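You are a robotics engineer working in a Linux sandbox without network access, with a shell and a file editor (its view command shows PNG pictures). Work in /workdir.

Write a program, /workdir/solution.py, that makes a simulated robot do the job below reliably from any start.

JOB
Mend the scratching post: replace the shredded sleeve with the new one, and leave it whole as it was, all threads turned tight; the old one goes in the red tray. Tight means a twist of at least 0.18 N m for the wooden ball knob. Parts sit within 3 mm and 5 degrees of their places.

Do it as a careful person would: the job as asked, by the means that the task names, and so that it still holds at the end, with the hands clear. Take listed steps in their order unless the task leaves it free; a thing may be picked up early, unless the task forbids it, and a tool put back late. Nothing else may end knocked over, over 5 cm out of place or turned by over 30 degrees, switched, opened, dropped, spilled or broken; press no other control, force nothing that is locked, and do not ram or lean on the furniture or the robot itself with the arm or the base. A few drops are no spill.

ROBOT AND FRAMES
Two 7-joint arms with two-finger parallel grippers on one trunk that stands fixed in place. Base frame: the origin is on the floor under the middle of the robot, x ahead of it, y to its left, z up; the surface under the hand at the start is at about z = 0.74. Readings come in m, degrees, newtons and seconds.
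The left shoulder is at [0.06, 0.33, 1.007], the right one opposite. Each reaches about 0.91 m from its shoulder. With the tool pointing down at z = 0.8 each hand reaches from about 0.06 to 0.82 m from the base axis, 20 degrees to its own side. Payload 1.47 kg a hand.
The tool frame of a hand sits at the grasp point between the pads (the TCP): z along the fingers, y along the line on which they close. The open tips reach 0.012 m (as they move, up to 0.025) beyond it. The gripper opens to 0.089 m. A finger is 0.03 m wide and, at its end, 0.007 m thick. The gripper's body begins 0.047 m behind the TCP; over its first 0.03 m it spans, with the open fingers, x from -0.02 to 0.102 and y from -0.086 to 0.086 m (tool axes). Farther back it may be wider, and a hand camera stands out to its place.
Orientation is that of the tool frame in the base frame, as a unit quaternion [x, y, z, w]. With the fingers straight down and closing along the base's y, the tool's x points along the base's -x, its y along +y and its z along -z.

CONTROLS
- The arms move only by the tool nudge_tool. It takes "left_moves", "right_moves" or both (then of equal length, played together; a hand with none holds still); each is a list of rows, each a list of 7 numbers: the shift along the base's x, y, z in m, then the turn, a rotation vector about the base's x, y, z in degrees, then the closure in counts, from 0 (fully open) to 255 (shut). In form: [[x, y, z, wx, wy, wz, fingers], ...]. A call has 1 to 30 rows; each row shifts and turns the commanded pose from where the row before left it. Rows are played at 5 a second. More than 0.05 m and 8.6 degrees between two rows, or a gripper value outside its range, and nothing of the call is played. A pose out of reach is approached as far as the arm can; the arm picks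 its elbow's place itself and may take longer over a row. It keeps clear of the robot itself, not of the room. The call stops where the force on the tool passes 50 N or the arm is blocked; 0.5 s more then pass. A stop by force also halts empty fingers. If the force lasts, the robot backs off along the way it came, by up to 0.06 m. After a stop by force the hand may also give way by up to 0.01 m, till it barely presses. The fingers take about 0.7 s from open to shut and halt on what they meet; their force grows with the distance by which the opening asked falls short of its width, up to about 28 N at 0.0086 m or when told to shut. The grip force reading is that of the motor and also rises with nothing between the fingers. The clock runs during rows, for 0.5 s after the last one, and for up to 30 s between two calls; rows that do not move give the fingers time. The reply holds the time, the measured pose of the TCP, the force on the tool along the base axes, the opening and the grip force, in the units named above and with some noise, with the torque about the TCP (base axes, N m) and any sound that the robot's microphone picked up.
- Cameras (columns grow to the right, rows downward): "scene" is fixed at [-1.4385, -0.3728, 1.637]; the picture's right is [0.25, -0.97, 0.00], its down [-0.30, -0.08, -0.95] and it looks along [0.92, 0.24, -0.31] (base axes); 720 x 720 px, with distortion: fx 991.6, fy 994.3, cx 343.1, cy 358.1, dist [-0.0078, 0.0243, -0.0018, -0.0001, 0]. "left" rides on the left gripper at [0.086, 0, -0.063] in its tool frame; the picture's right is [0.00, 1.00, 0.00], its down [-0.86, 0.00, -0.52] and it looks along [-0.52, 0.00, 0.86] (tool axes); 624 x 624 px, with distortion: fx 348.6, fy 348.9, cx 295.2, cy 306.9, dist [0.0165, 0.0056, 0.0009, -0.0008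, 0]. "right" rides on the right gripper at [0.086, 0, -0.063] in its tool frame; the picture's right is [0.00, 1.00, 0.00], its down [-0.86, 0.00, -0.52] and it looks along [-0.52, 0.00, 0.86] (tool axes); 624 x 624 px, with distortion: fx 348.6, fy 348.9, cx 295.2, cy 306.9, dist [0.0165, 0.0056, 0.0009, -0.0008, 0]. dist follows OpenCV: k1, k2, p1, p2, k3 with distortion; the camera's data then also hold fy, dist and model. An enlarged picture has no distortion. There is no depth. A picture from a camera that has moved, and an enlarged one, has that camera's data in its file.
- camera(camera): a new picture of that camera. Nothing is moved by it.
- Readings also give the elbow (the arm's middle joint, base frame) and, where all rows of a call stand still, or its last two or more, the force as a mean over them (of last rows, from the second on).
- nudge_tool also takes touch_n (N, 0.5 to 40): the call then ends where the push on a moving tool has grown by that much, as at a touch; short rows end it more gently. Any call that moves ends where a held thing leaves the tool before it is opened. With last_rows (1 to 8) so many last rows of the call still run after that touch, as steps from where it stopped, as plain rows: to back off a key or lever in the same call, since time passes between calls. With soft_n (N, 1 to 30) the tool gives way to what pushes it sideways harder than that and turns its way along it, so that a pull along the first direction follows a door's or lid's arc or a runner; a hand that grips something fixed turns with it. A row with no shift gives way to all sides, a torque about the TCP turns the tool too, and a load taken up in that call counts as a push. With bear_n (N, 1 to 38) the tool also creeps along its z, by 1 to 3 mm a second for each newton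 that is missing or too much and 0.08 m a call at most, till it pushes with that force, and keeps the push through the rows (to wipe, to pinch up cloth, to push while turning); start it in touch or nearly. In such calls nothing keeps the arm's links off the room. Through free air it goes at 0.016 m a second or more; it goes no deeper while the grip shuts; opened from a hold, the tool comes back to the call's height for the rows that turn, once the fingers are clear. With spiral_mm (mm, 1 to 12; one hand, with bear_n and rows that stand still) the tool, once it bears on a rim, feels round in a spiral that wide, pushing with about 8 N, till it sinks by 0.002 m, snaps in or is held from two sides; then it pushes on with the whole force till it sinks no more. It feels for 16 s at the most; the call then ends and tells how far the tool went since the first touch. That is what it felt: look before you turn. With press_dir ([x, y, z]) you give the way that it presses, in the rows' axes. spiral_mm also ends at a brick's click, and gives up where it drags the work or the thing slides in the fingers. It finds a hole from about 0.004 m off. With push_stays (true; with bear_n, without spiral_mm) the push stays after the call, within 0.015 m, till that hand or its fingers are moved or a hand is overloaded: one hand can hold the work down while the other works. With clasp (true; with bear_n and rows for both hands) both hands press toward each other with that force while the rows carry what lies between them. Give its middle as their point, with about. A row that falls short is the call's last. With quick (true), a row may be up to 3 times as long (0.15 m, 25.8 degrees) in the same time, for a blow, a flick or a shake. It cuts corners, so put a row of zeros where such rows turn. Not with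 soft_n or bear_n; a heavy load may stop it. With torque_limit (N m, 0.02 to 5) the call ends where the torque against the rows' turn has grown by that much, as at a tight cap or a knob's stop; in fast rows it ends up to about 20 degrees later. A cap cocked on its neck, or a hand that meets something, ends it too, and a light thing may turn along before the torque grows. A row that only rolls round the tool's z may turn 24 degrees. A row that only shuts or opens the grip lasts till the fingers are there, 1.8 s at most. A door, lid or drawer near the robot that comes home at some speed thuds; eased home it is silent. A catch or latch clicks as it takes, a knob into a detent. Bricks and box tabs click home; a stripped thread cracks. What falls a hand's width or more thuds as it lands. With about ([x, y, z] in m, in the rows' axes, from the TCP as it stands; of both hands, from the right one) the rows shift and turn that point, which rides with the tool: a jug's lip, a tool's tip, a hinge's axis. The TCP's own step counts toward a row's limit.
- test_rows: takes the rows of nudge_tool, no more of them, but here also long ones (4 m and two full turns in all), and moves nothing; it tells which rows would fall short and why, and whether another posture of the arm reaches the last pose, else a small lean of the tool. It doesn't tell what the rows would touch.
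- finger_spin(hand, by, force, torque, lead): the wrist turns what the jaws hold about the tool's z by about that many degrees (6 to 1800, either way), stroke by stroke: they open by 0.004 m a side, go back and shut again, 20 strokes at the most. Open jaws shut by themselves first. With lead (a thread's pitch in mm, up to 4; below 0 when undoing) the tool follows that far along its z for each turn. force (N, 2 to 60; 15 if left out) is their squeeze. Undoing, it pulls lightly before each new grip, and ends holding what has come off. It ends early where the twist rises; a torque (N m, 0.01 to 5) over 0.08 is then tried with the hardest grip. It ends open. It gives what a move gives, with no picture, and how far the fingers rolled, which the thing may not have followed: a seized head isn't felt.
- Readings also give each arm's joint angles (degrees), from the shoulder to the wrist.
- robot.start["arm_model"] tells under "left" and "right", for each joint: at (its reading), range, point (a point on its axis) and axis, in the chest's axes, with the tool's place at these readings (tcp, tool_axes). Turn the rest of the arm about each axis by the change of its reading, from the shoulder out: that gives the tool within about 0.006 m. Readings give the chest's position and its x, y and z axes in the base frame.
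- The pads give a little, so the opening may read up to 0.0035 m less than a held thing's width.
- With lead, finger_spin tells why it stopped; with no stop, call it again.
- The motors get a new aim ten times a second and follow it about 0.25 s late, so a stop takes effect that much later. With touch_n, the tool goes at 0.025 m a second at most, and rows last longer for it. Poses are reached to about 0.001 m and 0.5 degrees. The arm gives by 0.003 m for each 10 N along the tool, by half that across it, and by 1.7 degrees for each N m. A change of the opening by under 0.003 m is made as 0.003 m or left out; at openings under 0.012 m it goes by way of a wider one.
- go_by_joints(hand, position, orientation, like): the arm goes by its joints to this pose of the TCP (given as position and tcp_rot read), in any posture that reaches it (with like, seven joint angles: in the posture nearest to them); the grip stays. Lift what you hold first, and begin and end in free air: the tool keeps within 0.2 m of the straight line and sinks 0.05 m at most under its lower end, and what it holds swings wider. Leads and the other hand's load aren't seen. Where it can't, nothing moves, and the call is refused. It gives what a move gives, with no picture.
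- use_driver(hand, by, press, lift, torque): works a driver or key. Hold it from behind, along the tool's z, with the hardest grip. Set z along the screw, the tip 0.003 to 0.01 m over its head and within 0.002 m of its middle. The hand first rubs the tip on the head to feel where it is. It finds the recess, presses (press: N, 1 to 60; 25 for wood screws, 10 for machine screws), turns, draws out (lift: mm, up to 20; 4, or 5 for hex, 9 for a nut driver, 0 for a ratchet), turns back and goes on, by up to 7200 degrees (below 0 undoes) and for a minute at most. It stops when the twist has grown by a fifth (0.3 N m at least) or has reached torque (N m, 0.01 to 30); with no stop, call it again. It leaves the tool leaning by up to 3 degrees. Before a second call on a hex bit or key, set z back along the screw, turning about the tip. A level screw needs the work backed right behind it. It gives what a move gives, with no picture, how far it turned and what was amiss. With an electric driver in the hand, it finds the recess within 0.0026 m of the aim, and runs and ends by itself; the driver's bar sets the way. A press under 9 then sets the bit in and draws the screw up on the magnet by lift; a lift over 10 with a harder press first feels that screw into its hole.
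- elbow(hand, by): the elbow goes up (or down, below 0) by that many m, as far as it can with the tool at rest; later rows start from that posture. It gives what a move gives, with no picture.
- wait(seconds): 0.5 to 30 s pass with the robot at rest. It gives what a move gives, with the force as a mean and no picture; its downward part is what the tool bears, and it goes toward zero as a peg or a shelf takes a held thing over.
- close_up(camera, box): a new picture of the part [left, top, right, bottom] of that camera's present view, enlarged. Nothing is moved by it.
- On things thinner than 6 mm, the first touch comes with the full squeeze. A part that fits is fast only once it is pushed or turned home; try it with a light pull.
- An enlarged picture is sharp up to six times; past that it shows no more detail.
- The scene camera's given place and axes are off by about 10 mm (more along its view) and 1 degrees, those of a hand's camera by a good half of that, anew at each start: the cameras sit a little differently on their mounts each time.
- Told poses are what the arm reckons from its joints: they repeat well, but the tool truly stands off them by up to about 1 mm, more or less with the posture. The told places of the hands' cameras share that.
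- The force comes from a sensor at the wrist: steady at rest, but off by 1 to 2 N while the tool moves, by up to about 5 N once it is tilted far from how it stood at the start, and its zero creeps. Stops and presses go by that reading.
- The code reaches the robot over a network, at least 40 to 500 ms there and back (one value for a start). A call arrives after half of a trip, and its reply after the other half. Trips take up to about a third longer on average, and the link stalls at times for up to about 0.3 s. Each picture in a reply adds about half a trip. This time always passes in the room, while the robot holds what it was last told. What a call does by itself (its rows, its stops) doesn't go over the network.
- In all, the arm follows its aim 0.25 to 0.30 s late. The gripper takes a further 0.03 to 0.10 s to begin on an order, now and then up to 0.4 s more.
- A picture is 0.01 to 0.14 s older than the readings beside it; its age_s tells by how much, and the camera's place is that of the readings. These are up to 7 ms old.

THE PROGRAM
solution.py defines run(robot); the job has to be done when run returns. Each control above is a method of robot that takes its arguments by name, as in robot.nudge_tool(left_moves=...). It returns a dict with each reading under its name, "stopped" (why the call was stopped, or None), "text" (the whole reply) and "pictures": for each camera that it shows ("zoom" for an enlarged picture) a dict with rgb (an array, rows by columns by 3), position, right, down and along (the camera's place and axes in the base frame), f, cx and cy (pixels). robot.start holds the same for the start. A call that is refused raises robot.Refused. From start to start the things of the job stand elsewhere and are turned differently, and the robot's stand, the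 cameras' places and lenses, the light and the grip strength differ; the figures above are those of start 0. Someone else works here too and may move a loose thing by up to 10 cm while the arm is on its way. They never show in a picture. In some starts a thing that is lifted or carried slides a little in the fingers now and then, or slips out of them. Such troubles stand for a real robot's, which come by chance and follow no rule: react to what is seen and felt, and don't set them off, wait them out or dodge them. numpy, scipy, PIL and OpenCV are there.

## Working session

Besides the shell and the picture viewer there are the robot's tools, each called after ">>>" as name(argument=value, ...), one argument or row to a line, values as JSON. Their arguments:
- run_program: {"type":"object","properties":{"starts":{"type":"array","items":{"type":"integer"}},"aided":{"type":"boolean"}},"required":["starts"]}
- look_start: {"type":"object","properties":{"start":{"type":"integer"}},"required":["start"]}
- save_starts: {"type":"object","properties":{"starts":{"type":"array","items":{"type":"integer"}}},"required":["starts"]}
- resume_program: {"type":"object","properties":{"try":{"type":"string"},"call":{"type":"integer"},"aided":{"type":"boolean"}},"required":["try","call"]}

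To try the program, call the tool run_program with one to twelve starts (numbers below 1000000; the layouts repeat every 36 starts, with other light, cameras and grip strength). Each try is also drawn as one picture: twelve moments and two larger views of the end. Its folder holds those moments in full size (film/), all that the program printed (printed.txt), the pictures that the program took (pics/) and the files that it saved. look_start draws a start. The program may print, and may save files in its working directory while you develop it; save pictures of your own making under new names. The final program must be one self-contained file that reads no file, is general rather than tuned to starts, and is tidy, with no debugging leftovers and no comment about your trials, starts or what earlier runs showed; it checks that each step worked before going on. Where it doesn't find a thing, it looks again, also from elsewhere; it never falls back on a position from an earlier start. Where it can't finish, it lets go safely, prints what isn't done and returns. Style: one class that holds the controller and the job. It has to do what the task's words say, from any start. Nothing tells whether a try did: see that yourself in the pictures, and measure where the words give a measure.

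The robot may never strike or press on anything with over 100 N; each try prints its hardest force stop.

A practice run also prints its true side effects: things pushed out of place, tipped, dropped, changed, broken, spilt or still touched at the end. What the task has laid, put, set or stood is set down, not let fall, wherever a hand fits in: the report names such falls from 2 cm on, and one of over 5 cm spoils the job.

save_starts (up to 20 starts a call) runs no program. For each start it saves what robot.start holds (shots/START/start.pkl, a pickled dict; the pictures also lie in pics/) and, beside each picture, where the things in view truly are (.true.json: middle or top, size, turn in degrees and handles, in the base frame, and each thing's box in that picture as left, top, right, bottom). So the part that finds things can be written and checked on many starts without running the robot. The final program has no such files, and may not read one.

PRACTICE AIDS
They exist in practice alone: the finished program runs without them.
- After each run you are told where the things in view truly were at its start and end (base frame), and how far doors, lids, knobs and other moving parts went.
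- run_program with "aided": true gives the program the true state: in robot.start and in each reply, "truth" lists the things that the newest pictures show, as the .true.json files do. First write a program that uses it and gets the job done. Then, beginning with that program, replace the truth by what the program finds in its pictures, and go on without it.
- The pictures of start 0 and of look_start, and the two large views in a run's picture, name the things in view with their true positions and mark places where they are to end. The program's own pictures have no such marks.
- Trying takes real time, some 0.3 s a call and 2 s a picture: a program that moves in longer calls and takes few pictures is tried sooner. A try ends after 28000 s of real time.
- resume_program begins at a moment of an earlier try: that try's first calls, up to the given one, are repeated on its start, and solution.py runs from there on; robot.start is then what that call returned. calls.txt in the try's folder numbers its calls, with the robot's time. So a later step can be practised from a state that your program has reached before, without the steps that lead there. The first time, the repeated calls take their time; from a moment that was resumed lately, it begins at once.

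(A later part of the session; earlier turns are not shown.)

```bash
cd /workdir; d=$(ls -d runs/017_* | head -1); echo $d; cat $d/log.txt | cut -c1-260 | head -230 | awk 'NR<=60 || NR>175'
```

```text
runs/017_start12
     2.2 l go_by_  p[0.3604, 0.2202, 1.1797] F[0.0, 0.4, -0.1] w0.0887 q[20, -22, -1, 102, 2, 104, -161]  
    10.6 l go_by_  p[0.4199, 0.2398, 1.1596] F[-0.1, 0.2, 0.1] w0.0887 q[11, -18, 2, 103, 1, 95, 123]  
    14.8 l go_by_  p[0.2994, 0.5607, 1.2001] F[0.2, 0.1, -0.2] w0.0887 q[-43, -22, 0, 100, 0, 102, 92]  
    16.8 r go_by_  p[0.3804, -0.1407, 1.1797] F[0.2, 0.2, -0.1] w0.0887 q[31, -16, 0, 99, 0, 98, -165]  
    20.3 r go_by_  p[0.3798, -0.0198, 1.1797] F[0.5, -0.3, 0.2] w0.0887 q[35, 4, 7, 76, 5, 106, -137]  
    23.8 r go_by_  p[0.4004, 0.0806, 1.1496] F[0.4, -0.5, 0.5] w0.0887 q[42, 21, 2, 60, 14, 105, -108]  
    31.3 r go_by_  p[0.5005, -0.1001, 1.1504] F[0.0, 0.0, -0.1] w0.0887 q[34, 15, -2, 67, -9, 106, 130]  
    35.1 r go_by_  p[0.4493, -0.1999, 1.1301] F[-0.5, 0.4, -0.3] w0.0887 q[10, -24, 0, 118, 16, 73, 128]  
PLAN left 0.0 0.0 {'knob': 2, 'blue': 3} clutter 432
    44.9 r go_by_  p[0.2995, -0.5604, 1.2002] F[0.0, 0.2, -0.2] w0.0887 q[-43, -22, 0, 100, 0, 102, 91]  
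PICK knob
    49.9 l nudge_20  p[0.4956, 0.2689, 1.0541] F[-0.1, 0.1, -0.1] w0.0887 q[-5, -8, 12, 111, 2, 77, -4]  
    51.4 l nudge_2  p[0.4955, 0.2692, 1.0541] F[-0.3, 0.0, -0.4] w0.07 q[-5, -8, 12, 111, 2, 77, -4]  
  recheck knob [0.535  0.262  0.9675] moved 0.0000 base [0.535 0.262] tray [0.307 0.294]
    56.7 l nudge_8 {'touch_n': 8} p[0.535, 0.2622, 1.0081] F[-0.1, -0.1, 0.0] w0.07 q[-5, 1, 13, 109, 0, 70, -2]  
  recheck knob [0.535  0.262  0.9675] moved 0.0000 base [0.535 0.262] tray [0.307 0.294]
   126.2 l finger {'by': -1800, 'force': 30, 'lead': -1.25} p[0.5349, 0.2618, 1.0116] F[-0.2, -0.1, 0.4] w0.0572 q[2, 0, 7, 109, -1, 70, 148]  fingers rolled: -870.0 | strokes: 6
   190.4 l finger {'by': -1800, 'force': 30, 'lead': -1.25} p[0.5341, 0.262, 1.0134] F[0.1, -0.1, 0.2] w0.0572 q[4, 1, 5, 108, 0, 72, 148]  fingers rolled: -720.0 | strokes: 5
   253.9 l finger {'by': -1800, 'force': 30, 'lead': -1.25} p[0.5355, 0.261, 1.0173] F[-0.6, 0.0, 0.2] w0.0572 q[4, 0, 4, 108, 0, 72, 148]  fingers rolled: -720.0 | strokes: 5
   300.5 l finger {'by': -1800, 'force': 30, 'lead': -1.25} p[0.5354, 0.2614, 1.0179] F[-0.7, 0.0, 0.1] w0.0572 q[4, 0, 4, 108, -1, 71, -4] it turns too hard, or the strokes slip, at about 0.45 N m fingers rolled: -183.0 | strokes: 5
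   379.6 l finger {'by': -1800, 'force': 30, 'lead': -1.25} p[0.5348, 0.2611, 1.0197] F[-0.5, -0.5, -0.1] w0.0572 q[4, 0, 5, 108, -1, 72, -58]  fingers rolled: -428.0 | strokes: 8
   444.4 l finger {'by': -1800, 'force': 30, 'lead': -1.25} p[0.5346, 0.2616, 1.0206] F[-0.7, 0.1, 0.1] w0.0572 q[4, 0, 5, 108, -2, 72, -76]  fingers rolled: -343.0 | strokes: 7
   486.1 l finger {'by': -1800, 'force': 30, 'lead': -1.25} p[0.534, 0.2606, 1.0272] F[-0.6, 0.0, -0.2] w0.0389 q[5, 0, 4, 106, -1, 74, 153] it has come off its thread and is still held fingers rolled: -412.0 | strokes: 6
   487.4 l nudge_2  p[0.5339, 0.2606, 1.0271] F[-0.8, 0.2, -0.2] w0.0389 q[5, 0, 4, 106, -1, 74, 153]  
   488.6 l nudge_2  p[0.5349, 0.2621, 1.0327] F[-0.6, -0.4, -0.4] w0.0389 q[5, 0, 4, 105, -1, 75, 153]  
   493.9 l nudge_22  p[0.5351, 0.2615, 1.0334] F[-0.6, -0.1, 0.0] w0.0389 q[4, 0, 5, 105, -2, 74, -2]  
  load knob shift [-0.001  -0.0006 -0.0049] tilt 0
   497.0 l nudge_2  p[0.535, 0.2614, 1.0376] F[-0.5, 0.3, -0.4] w0.0389 q[4, 0, 5, 105, -2, 75, -2]  
PUT knob corner
   500.3 l nudge_11  p[0.4586, 0.1736, 0.8398] F[-0.8, 0.3, 0.2] w0.0389 q[10, 4, 12, 136, -1, 41, 22]  
  load knob shift [0.0001 0.0004 0.0002] tilt 1
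   503.5 l nudge_3  p[0.4589, 0.1736, 0.8402] F[-0.8, 0.3, 0.2] w0.0389 q[10, 4, 12, 136, -1, 41, 22]  
  load knob shift [0. 0. 0.] tilt 1
   506.7 l wait {'seconds': 0.5} p[0.4589, 0.1737, 0.8402] F[-0.6, 0.3, 0.2] w0.0389 q[10, 4, 12, 136, -1, 41, 22]  
   508.8 l nudge_6 {'touch_n': 4} p[0.4584, 0.1739, 0.8151] F[-0.6, 0.2, -0.3] w0.0389 q[10, 7, 11, 137, -2, 36, 22]  
   510.6 l nudge_9 {'touch_n': 3} p[0.4589, 0.1737, 0.8103] F[-1.0, 0.0, 0.7] w0.0389 q[10, 8, 11, 137, -2, 36, 23] stopped in row 5 (left hand): the force on the tool changed by as much as was asked; the commanded pose now lies on the row's line, as far along
   512.0 l nudge_2  p[0.4589, 0.1738, 0.8103] F[-1.1, 0.3, 0.4] w0.0704 q[10, 8, 11, 137, -2, 36, 23]  
   514.1 l nudge_6  p[0.4182, 0.1737, 0.8554] F[-0.7, 0.4, 0.5] w0.0704 q[11, -5, 12, 143, 1, 42, 23]  
  recheck knob [0.458  0.173  0.7635] moved 0.0005 base [0.534 0.262] tray [0.307 0.294]
   518.6 l nudge_9  p[0.4176, 0.1735, 1.1606] F[-0.8, 0.0, -0.1] w0.0704 q[11, -15, 11, 100, 2, 94, 21]  
   521.0 l go_by_  p[0.2988, 0.5603, 1.2001] F[-1.3, 0.0, 0.1] w0.0704 q[-43, -22, 0, 100, 0, 102, 91]  
PICK blue
   526.9 r nudge_22  p[0.5561, 0.205, 0.9866] F[-0.4, -0.2, 0.5] w0.0887 q[13, 50, 39, 65, 20, 58, 99]  
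   528.2 r nudge_2  p[0.5562, 0.2048, 0.9862] F[-0.6, -0.2, 0.3] w0.0887 q[13, 50, 39, 65, 20, 58, 99]  
  recheck blue [0.534 0.262 0.866] moved 0.0010 base [0.534 0.262] tray [0.307 0.294]
   534.1 r nudge_9 {'touch_n': 8} p[0.5355, 0.257, 0.9376] F[-0.4, -0.2, 0.5] w0.0887 q[20, 56, 38, 62, 18, 53, 100]  
  recheck blue [0.534 0.262 0.866] moved 0.0000 base [0.534 0.262] tray [0.307 0.294]
   538.2 r nudge_2  p[0.5356, 0.2569, 0.9379] F[-0.6, -0.6, 0.6] w0.056 q[20, 56, 38, 62, 18, 53, 100]  
   541.3 r nudge_11  p[0.5351, 0.2576, 1.0737] F[-0.5, -0.3, -0.2] w0.056 q[27, 55, 35, 38, 16, 71, 111]  
  load blue shift [-0.0005 -0.0001  0.0001] tilt 0
   544.4 r nudge_2  p[0.5352, 0.2575, 1.0739] F[-0.6, -0.3, -0.3] w0.056 q[27, 55, 35, 38, 16, 71, 111]  
PUT blue corner
   547.7 r nudge_12  p[0.6246, 0.1792, 0.8661] F[-0.8, 0.0, -0.6] w0.056 q[13, 61, 36, 63, 20, 46, 95]  
  load blue shift [-0.     -0.0001 -0.0003] tilt 0
   550.9 r nudge_3  p[0.6249, 0.1798, 0.8658] F[-0.9, 0.0, -0.7] w0.056 q[13, 61, 36, 64, 21, 46, 95]  
  load blue shift [0.0006 0.0002 0.0004] tilt 0
   554.1 r wait {'seconds': 0.5} p[0.6249, 0.1799, 0.8658] F[-0.9, 0.1, -0.6] w0.056 q[13, 61, 36, 64, 21, 46, 95]  
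   556.2 r nudge_6 {'touch_n': 4} p[0.6243, 0.1808, 0.8418] F[-0.8, 0.1, -0.6] w0.056 q[13, 63, 35, 64, 21, 44, 93]  
   558.3 r nudge_9 {'touch_n': 3} p[0.6245, 0.1806, 0.8359] F[-0.5, 0.8, 0.4] w0.056 q[13, 64, 35, 64, 21, 44, 93] stopped in row 7 (right hand): the force on the tool changed by as much as was asked; the commanded pose now lies on the row's line, as far along
   560.0 r nudge_2  p[0.6245, 0.1807, 0.8359] F[-1.0, 0.1, 0.3] w0.0887 q[13, 64, 35, 64, 21, 44, 93]  
```

```bash
cd /workdir; for d in runs/017_*; do echo $d; grep finger $d/log.txt | sed -e "s/{'by': //; s/, 'force': 30.*} p/ p/" | cut -c1-200; done
```

```text
runs/017_start12
   126.2 l finger -1800 p[0.5349, 0.2618, 1.0116] F[-0.2, -0.1, 0.4] w0.0572 q[2, 0, 7, 109, -1, 70, 148]  fingers rolled: -870.0 | strokes: 6
   190.4 l finger -1800 p[0.5341, 0.262, 1.0134] F[0.1, -0.1, 0.2] w0.0572 q[4, 1, 5, 108, 0, 72, 148]  fingers rolled: -720.0 | strokes: 5
   253.9 l finger -1800 p[0.5355, 0.261, 1.0173] F[-0.6, 0.0, 0.2] w0.0572 q[4, 0, 4, 108, 0, 72, 148]  fingers rolled: -720.0 | strokes: 5
   300.5 l finger -1800 p[0.5354, 0.2614, 1.0179] F[-0.7, 0.0, 0.1] w0.0572 q[4, 0, 4, 108, -1, 71, -4] it turns too hard, or the strokes slip, at about 0.45 N m fingers rolled: -183.0 | strokes: 5
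   379.6 l finger -1800 p[0.5348, 0.2611, 1.0197] F[-0.5, -0.5, -0.1] w0.0572 q[4, 0, 5, 108, -1, 72, -58]  fingers rolled: -428.0 | strokes: 8
   444.4 l finger -1800 p[0.5346, 0.2616, 1.0206] F[-0.7, 0.1, 0.1] w0.0572 q[4, 0, 5, 108, -2, 72, -76]  fingers rolled: -343.0 | strokes: 7
   486.1 l finger -1800 p[0.534, 0.2606, 1.0272] F[-0.6, 0.0, -0.2] w0.0389 q[5, 0, 4, 106, -1, 74, 153] it has come off its thread and is still held fingers rolled: -412.0 | strokes: 6
runs/017_start23
   131.4 r finger -1800 p[0.6556, -0.0214, 1.0128] F[0.3, -0.1, 0.2] w0.0573 q[20, 52, 24, 34, -19, 96, -158]  fingers rolled: -880.0 | strokes: 6
   193.8 r finger -1800 p[0.6554, -0.0213, 1.0164] F[0.4, -0.4, -0.1] w0.0573 q[21, 54, 22, 29, -18, 99, -158]  fingers rolled: -720.0 | strokes: 5
   257.4 r finger -1800 p[0.6554, -0.0216, 1.0179] F[0.5, -0.3, -0.1] w0.0573 q[14, 60, 62, 28, -53, 104, -176]  fingers rolled: -270.0 | strokes: 6
   289.3 r finger -1800 p[0.6551, -0.0216, 1.025] F[0.3, 0.0, -1.0] w0.0386 q[14, 54, 43, 33, -34, 99, -160] it has come off its thread and is still held fingers rolled: -340.0 | strokes: 3
   628.0 r finger 1800 p[0.6589, -0.0214, 1.0139] F[0.8, 0.2, -0.5] w0.0573 q[29, 56, -8, 25, 7, 99, 136]  fingers rolled: 1060.0 | strokes: 7
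   691.2 r finger 1800 p[0.6592, -0.0229, 1.0147] F[0.8, 0.1, -0.2] w0.0573 q[32, 53, -15, 31, 12, 96, 172]  fingers rolled: 570.0 | strokes: 7
   756.3 r finger 1800 p[0.657, -0.0229, 1.0139] F[1.1, -0.3, -0.3] w0.0573 q[27, 50, 2, 34, -1, 95, 22]  fingers rolled: 512.0 | strokes: 6
   771.5 r finger 1800 p[0.6568, -0.0228, 1.0138] F[1.1, 0.1, 0.0] w0.0573 q[27, 50, 2, 35, -1, 94, 22] the twist at the wrist rose to the torque asked for fingers rolled: 40.0 | strokes: 2
runs/017_start31
   122.5 r finger -1800 p[0.6636, -0.0597, 1.0124] F[-0.3, 0.1, 0.3] w0.057 q[11, 46, 28, 47, -20, 90, -158]  fingers rolled: -890.0 | strokes: 6
   185.6 r finger -1800 p[0.6637, -0.0597, 1.016] F[0.2, 0.3, 0.5] w0.057 q[13, 48, 27, 41, -20, 94, -159]  fingers rolled: -720.0 | strokes: 5
   247.6 r finger -1800 p[0.6647, -0.0599, 1.0244] F[0.1, 0.4, -0.2] w0.0388 q[16, 50, 25, 35, -19, 97, -160] it has come off its thread and is still held fingers rolled: -720.0 | strokes: 5
   546.9 r finger 1800 p[0.6655, -0.0596, 1.0139] F[0.1, 0.5, 0.1] w0.057 q[32, 47, -18, 42, 13, 92, 160]  fingers rolled: 1060.0 | strokes: 7
   610.1 r finger 1800 p[0.6642, -0.0606, 1.012] F[0.1, 0.4, 0.1] w0.057 q[30, 48, -17, 39, 13, 94, 161]  fingers rolled: 900.0 | strokes: 6
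   645.6 r finger 1800 p[0.6646, -0.06, 1.0126] F[0.0, 0.6, 0.1] w0.0577 q[20, 48, 11, 40, -8, 94, -36] the twist at the wrist rose to the torque asked for fingers rolled: 206.0 | strokes: 4
runs/017_start37
   131.6 l finger -1800 p[0.5885, 0.0668, 1.0136] F[-0.2, -0.2, -0.2] w0.0572 q[31, 23, -6, 79, 3, 77, 155]  fingers rolled: -880.0 | strokes: 6
   196.0 l finger -1800 p[0.5887, 0.0668, 1.0168] F[-0.2, -0.2, -0.4] w0.0572 q[33, 23, -8, 79, 3, 78, 155]  fingers rolled: -720.0 | strokes: 5
   260.1 l finger -1800 p[0.5887, 0.0663, 1.0214] F[-0.1, -0.2, -0.1] w0.0576 q[34, 23, -10, 78, 4, 79, 154]  fingers rolled: -720.0 | strokes: 5
   278.2 l finger -1800 p[0.5882, 0.0674, 1.0268] F[0.0, -0.2, -0.8] w0.0392 q[34, 23, -10, 77, 4, 80, 154] it has come off its thread and is still held fingers rolled: -180.0 | strokes: 2
   625.8 l finger 1800 p[0.5884, 0.067, 1.0123] F[0.0, -0.2, -0.2] w0.0572 q[3, 25, 31, 80, -13, 78, -156]  fingers rolled: 1060.0 | strokes: 7
   689.4 l finger 1800 p[0.589, 0.0669, 1.0102] F[-0.1, 0.0, -0.4] w0.0572 q[2, 26, 33, 79, -15, 79, -156]  fingers rolled: 900.0 | strokes: 6
   724.5 l finger 1800 p[0.5884, 0.067, 1.0094] F[0.0, -0.2, -0.4] w0.0572 q[17, 23, 12, 80, -6, 77, -16] the twist at the wrist rose to the torque asked for fingers rolled: 205.0 | strokes: 4
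runs/017_start39
   124.5 r finger -1800 p[0.6267, -0.0736, 1.0121] F[-0.4, 0.0, -0.1] w0.0573 q[4, 34, 32, 67, -18, 83, -156]  fingers rolled: -890.0 | strokes: 6
   188.8 r finger -1800 p[0.6259, -0.0739, 1.0151] F[-0.3, 0.0, 0.2] w0.0573 q[3, 34, 33, 67, -17, 83, -157]  fingers rolled: -720.0 | strokes: 5
   253.6 r finger -1800 p[0.6264, -0.0749, 1.0175] F[-0.4, -0.2, 0.4] w0.0573 q[4, 34, 33, 66, -18, 84, -158]  fingers rolled: -720.0 | strokes: 5
   315.9 r finger -1800 p[0.6261, -0.0741, 1.0245] F[-0.5, 0.0, -0.1] w0.0392 q[19, 32, 8, 64, -4, 85, -3] it has come off its thread and is still held fingers rolled: -378.0 | strokes: 6
   633.8 r finger 1800 p[0.6265, -0.0738, 1.0131] F[-0.5, 0.3, 0.2] w0.0573 q[34, 32, -15, 66, 8, 84, 160]  fingers rolled: 1070.0 | strokes: 7
   698.3 r finger 1800 p[0.6262, -0.0742, 1.0114] F[-0.4, 0.6, 0.2] w0.0573 q[35, 32, -16, 66, 9, 83, 160]  fingers rolled: 900.0 | strokes: 6
   733.8 r finger 1800 p[0.6267, -0.0735, 1.0115] F[-0.5, 0.3, 0.2] w0.0573 q[14, 33, 17, 65, -9, 84, -45] the twist at the wrist rose to the torque asked for fingers rolled: 205.0 | strokes: 4
runs/017_start40
   119.8 r finger -1800 p[0.5919, -0.0822, 1.013] F[-0.2, 0.6, 0.0] w0.0573 q[2, 25, 30, 80, -13, 78, -157]  fingers rolled: -880.0 | strokes: 6
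   181.6 r finger -1800 p[0.5919, -0.0821, 1.0153] F[-0.2, 0.6, -0.1] w0.0573 q[1, 25, 32, 80, -13, 78, -156]  fingers rolled: -720.0 | strokes: 5
   243.8 r finger -1800 p[0.5916, -0.0822, 1.0178] F[-0.3, 0.4, -0.2] w0.0573 q[0, 25, 32, 80, -13, 79, -156]  fingers rolled: -720.0 | strokes: 5
   261.3 r finger -1800 p[0.5923, -0.0822, 1.0234] F[-0.2, 0.4, -0.8] w0.0388 q[0, 25, 33, 78, -13, 80, -156] it has come off its thread and is still held fingers rolled: -180.0 | strokes: 2
   563.0 r finger 1800 p[0.5922, -0.0818, 1.014] F[-0.2, 0.1, -0.5] w0.0573 q[32, 23, -10, 80, 5, 78, 152]  fingers rolled: 1060.0 | strokes: 7
   627.8 r finger 1800 p[0.5915, -0.0827, 1.0104] F[-0.1, 0.1, -0.6] w0.0573 q[32, 22, -10, 81, 4, 77, 152]  fingers rolled: 900.0 | strokes: 6
   663.7 r finger 1800 p[0.5921, -0.0819, 1.0102] F[-0.2, -0.1, -0.5] w0.0573 q[11, 23, 18, 81, -6, 77, -45] the twist at the wrist rose to the torque asked for fingers rolled: 207.0 | strokes: 4
runs/017_start43
   118.5 r finger -1800 p[0.6192, -0.1482, 1.0118] F[0.2, 0.0, 0.2] w0.0573 q[-2, 25, 28, 80, -12, 78, -154]  fingers rolled: -880.0 | strokes: 6
   182.7 r finger -1800 p[0.6197, -0.1482, 1.0143] F[0.1, 0.1, 0.1] w0.0573 q[-4, 24, 29, 80, -11, 78, -156]  fingers rolled: -720.0 | strokes: 5
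   247.4 r finger -1800 p[0.6183, -0.149, 1.0173] F[0.0, 0.3, -0.2] w0.0573 q[-4, 25, 29, 79, -12, 79, -156]  fingers rolled: -720.0 | strokes: 5
   313.1 r finger -1800 p[0.6269, -0.1515, 1.0206] F[-0.3, 0.0, 0.2] w0.0573 q[6, 24, 15, 77, -6, 79, -58]  fingers rolled: -441.0 | strokes: 6
   332.6 r finger -1800 p[0.6271, -0.1501, 1.0272] F[-0.1, 0.1, -0.1] w0.0391 q[-4, 26, 30, 75, -13, 81, -154] it has come off its thread and is still held fingers rolled: -280.0 | strokes: 3
runs/017_start50
   129.6 l finger -1800 p[0.5395, 0.0127, 1.0116] F[-0.1, -0.4, 0.3] w0.0572 q[34, 20, 0, 84, 0, 77, 153]  fingers rolled: -871.0 | strokes: 7
   193.9 l finger -1800 p[0.5393, 0.0133, 1.0146] F[-0.2, -0.2, 0.3] w0.0576 q[36, 20, -3, 84, 1, 77, 153]  fingers rolled: -720.0 | strokes: 5
   254.3 l finger -1800 p[0.5394, 0.0131, 1.0225] F[-0.2, 0.0, -0.4] w0.0388 q[37, 19, -4, 83, 1, 77, 153] it has come off its thread and is still held fingers rolled: -720.0 | strokes: 5
    raise RuntimeError(f"{LABELS[lost.name]} slipped out of the fingers")
RuntimeError: the shredded sleeve slipped out of the fingers
runs/017_start54
   127.8 l finger -1800 p[0.5822, 0.131, 1.0134] F[-0.2, 0.1, 0.1] w0.0573 q[23, 16, -3, 88, 1, 76, 151]  fingers rolled: -870.0 | strokes: 6
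   190.6 l finger -1800 p[0.5822, 0.1308, 1.0173] F[0.1, 0.1, -0.1] w0.0573 q[25, 16, -5, 89, 1, 75, 150]  fingers rolled: -720.0 | strokes: 5
   251.8 l finger -1800 p[0.5815, 0.1302, 1.0254] F[-0.1, 0.0, -0.5] w0.0388 q[26, 16, -6, 88, 1, 76, 150] it has come off its thread and is still held fingers rolled: -720.0 | strokes: 5
   568.3 l finger 1800 p[0.5814, 0.1312, 1.0141] F[-0.1, 0.0, -0.2] w0.0573 q[0, 17, 25, 89, -8, 76, -154]  fingers rolled: 1060.0 | strokes: 7
   632.4 l finger 1800 p[0.5816, 0.1311, 1.0124] F[-0.1, 0.1, 0.0] w0.0573 q[-2, 18, 27, 89, -8, 76, -154]  fingers rolled: 900.0 | strokes: 6
   667.6 l finger 1800 p[0.5819, 0.1312, 1.0126] F[0.0, -0.1, 0.0] w0.0575 q[17, 16, 4, 90, -1, 74, 45] the twist at the wrist rose to the torque asked for fingers rolled: 206.0 | strokes: 4
runs/017_start58
   129.8 l finger -1800 p[0.5281, 0.0487, 1.0123] F[0.2, -0.1, 0.2] w0.0573 q[27, 13, 4, 93, -1, 74, 152]  fingers rolled: -870.0 | strokes: 6
   191.9 l finger -1800 p[0.5278, 0.049, 1.0154] F[0.3, -0.1, 0.0] w0.0573 q[29, 13, 2, 92, -1, 74, 152]  fingers rolled: -720.0 | strokes: 5
   253.0 l finger -1800 p[0.5279, 0.0486, 1.0234] F[0.3, -0.3, -0.7] w0.0388 q[30, 14, 1, 90, 0, 76, 152] it has come off its thread and is still held fingers rolled: -720.0 | strokes: 5
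   564.9 l finger 1800 p[0.5275, 0.0494, 1.0134] F[0.1, -0.1, -0.5] w0.0573 q[8, 15, 26, 92, -7, 75, -155]  fingers rolled: 1060.0 | strokes: 7
   627.8 l finger 1800 p[0.5279, 0.0492, 1.0109] F[0.7, -0.1, 0.2] w0.0573 q[5, 15, 30, 93, -8, 74, -154]  fingers rolled: 900.0 | strokes: 6
   663.5 l finger 1800 p[0.5276, 0.0491, 1.0109] F[0.7, 0.1, -0.1] w0.0573 q[22, 14, 10, 93, -2, 74, 44] the twist at the wrist rose to the torque asked for fingers rolled: 207.0 | strokes: 4
runs/017_start61
   123.4 r finger -1800 p[0.5944, -0.1198, 1.0133] F[0.2, 0.1, 0.1] w0.0575 q[0, 22, 27, 83, -10, 78, -152]  fingers rolled: -880.0 | strokes: 6
   187.3 r finger -1800 p[0.5946, -0.1198, 1.0158] F[0.6, -0.1, -0.1] w0.0575 q[-3, 23, 32, 82, -12, 79, -171]  fingers rolled: -740.0 | strokes: 5
   247.2 r finger -1800 p[0.5945, -0.1196, 1.023] F[0.1, 0.0, -0.4] w0.0389 q[-2, 22, 31, 82, -12, 79, -161] it has come off its thread and is still held fingers rolled: -710.0 | strokes: 5
   550.6 r finger 1800 p[0.595, -0.1194, 1.0135] F[0.0, 0.0, 0.1] w0.0572 q[31, 21, -13, 83, 5, 78, 158]  fingers rolled: 1060.0 | strokes: 7
   614.0 r finger 1800 p[0.595, -0.1195, 1.0105] F[-0.2, 0.2, 0.0] w0.0572 q[30, 20, -11, 84, 4, 77, 159]  fingers rolled: 900.0 | strokes: 6
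   649.4 r finger 1800 p[0.5948, -0.1195, 1.0089] F[-0.1, 0.4, 0.1] w0.0572 q[11, 21, 13, 83, -4, 77, -29] the twist at the wrist rose to the torque asked for fingers rolled: 207.0 | strokes: 4
runs/017_start64
   124.9 r finger -1800 p[0.5903, -0.1544, 1.0126] F[0.0, -0.2, 0.0] w0.0571 q[-1, 17, 23, 89, -7, 75, -158]  fingers rolled: -880.0 | strokes: 6
   187.9 r finger -1800 p[0.5906, -0.1547, 1.0166] F[0.1, -0.3, -0.2] w0.0571 q[-3, 17, 25, 88, -7, 76, -157]  fingers rolled: -720.0 | strokes: 5
   248.7 r finger -1800 p[0.5899, -0.1549, 1.0242] F[-0.2, -0.2, -0.4] w0.0389 q[-3, 18, 26, 87, -8, 78, -158] it has come off its thread and is still held fingers rolled: -720.0 | strokes: 5
   525.7 r finger 1800 p[0.5907, -0.1547, 1.0137] F[-0.2, -0.4, 0.1] w0.0575 q[25, 16, -7, 89, 2, 75, 157]  fingers rolled: 1060.0 | strokes: 7
   589.1 r finger 1800 p[0.5907, -0.1545, 1.0102] F[-0.3, -0.4, 0.1] w0.0575 q[25, 17, -8, 89, 2, 75, 158]  fingers rolled: 900.0 | strokes: 6
   625.2 r finger 1800 p[0.5907, -0.1544, 1.01] F[0.0, -0.2, 0.1] w0.0571 q[8, 16, 13, 90, -4, 74, -34] the twist at the wrist rose to the torque asked for fingers rolled: 205.0 | strokes: 4
```

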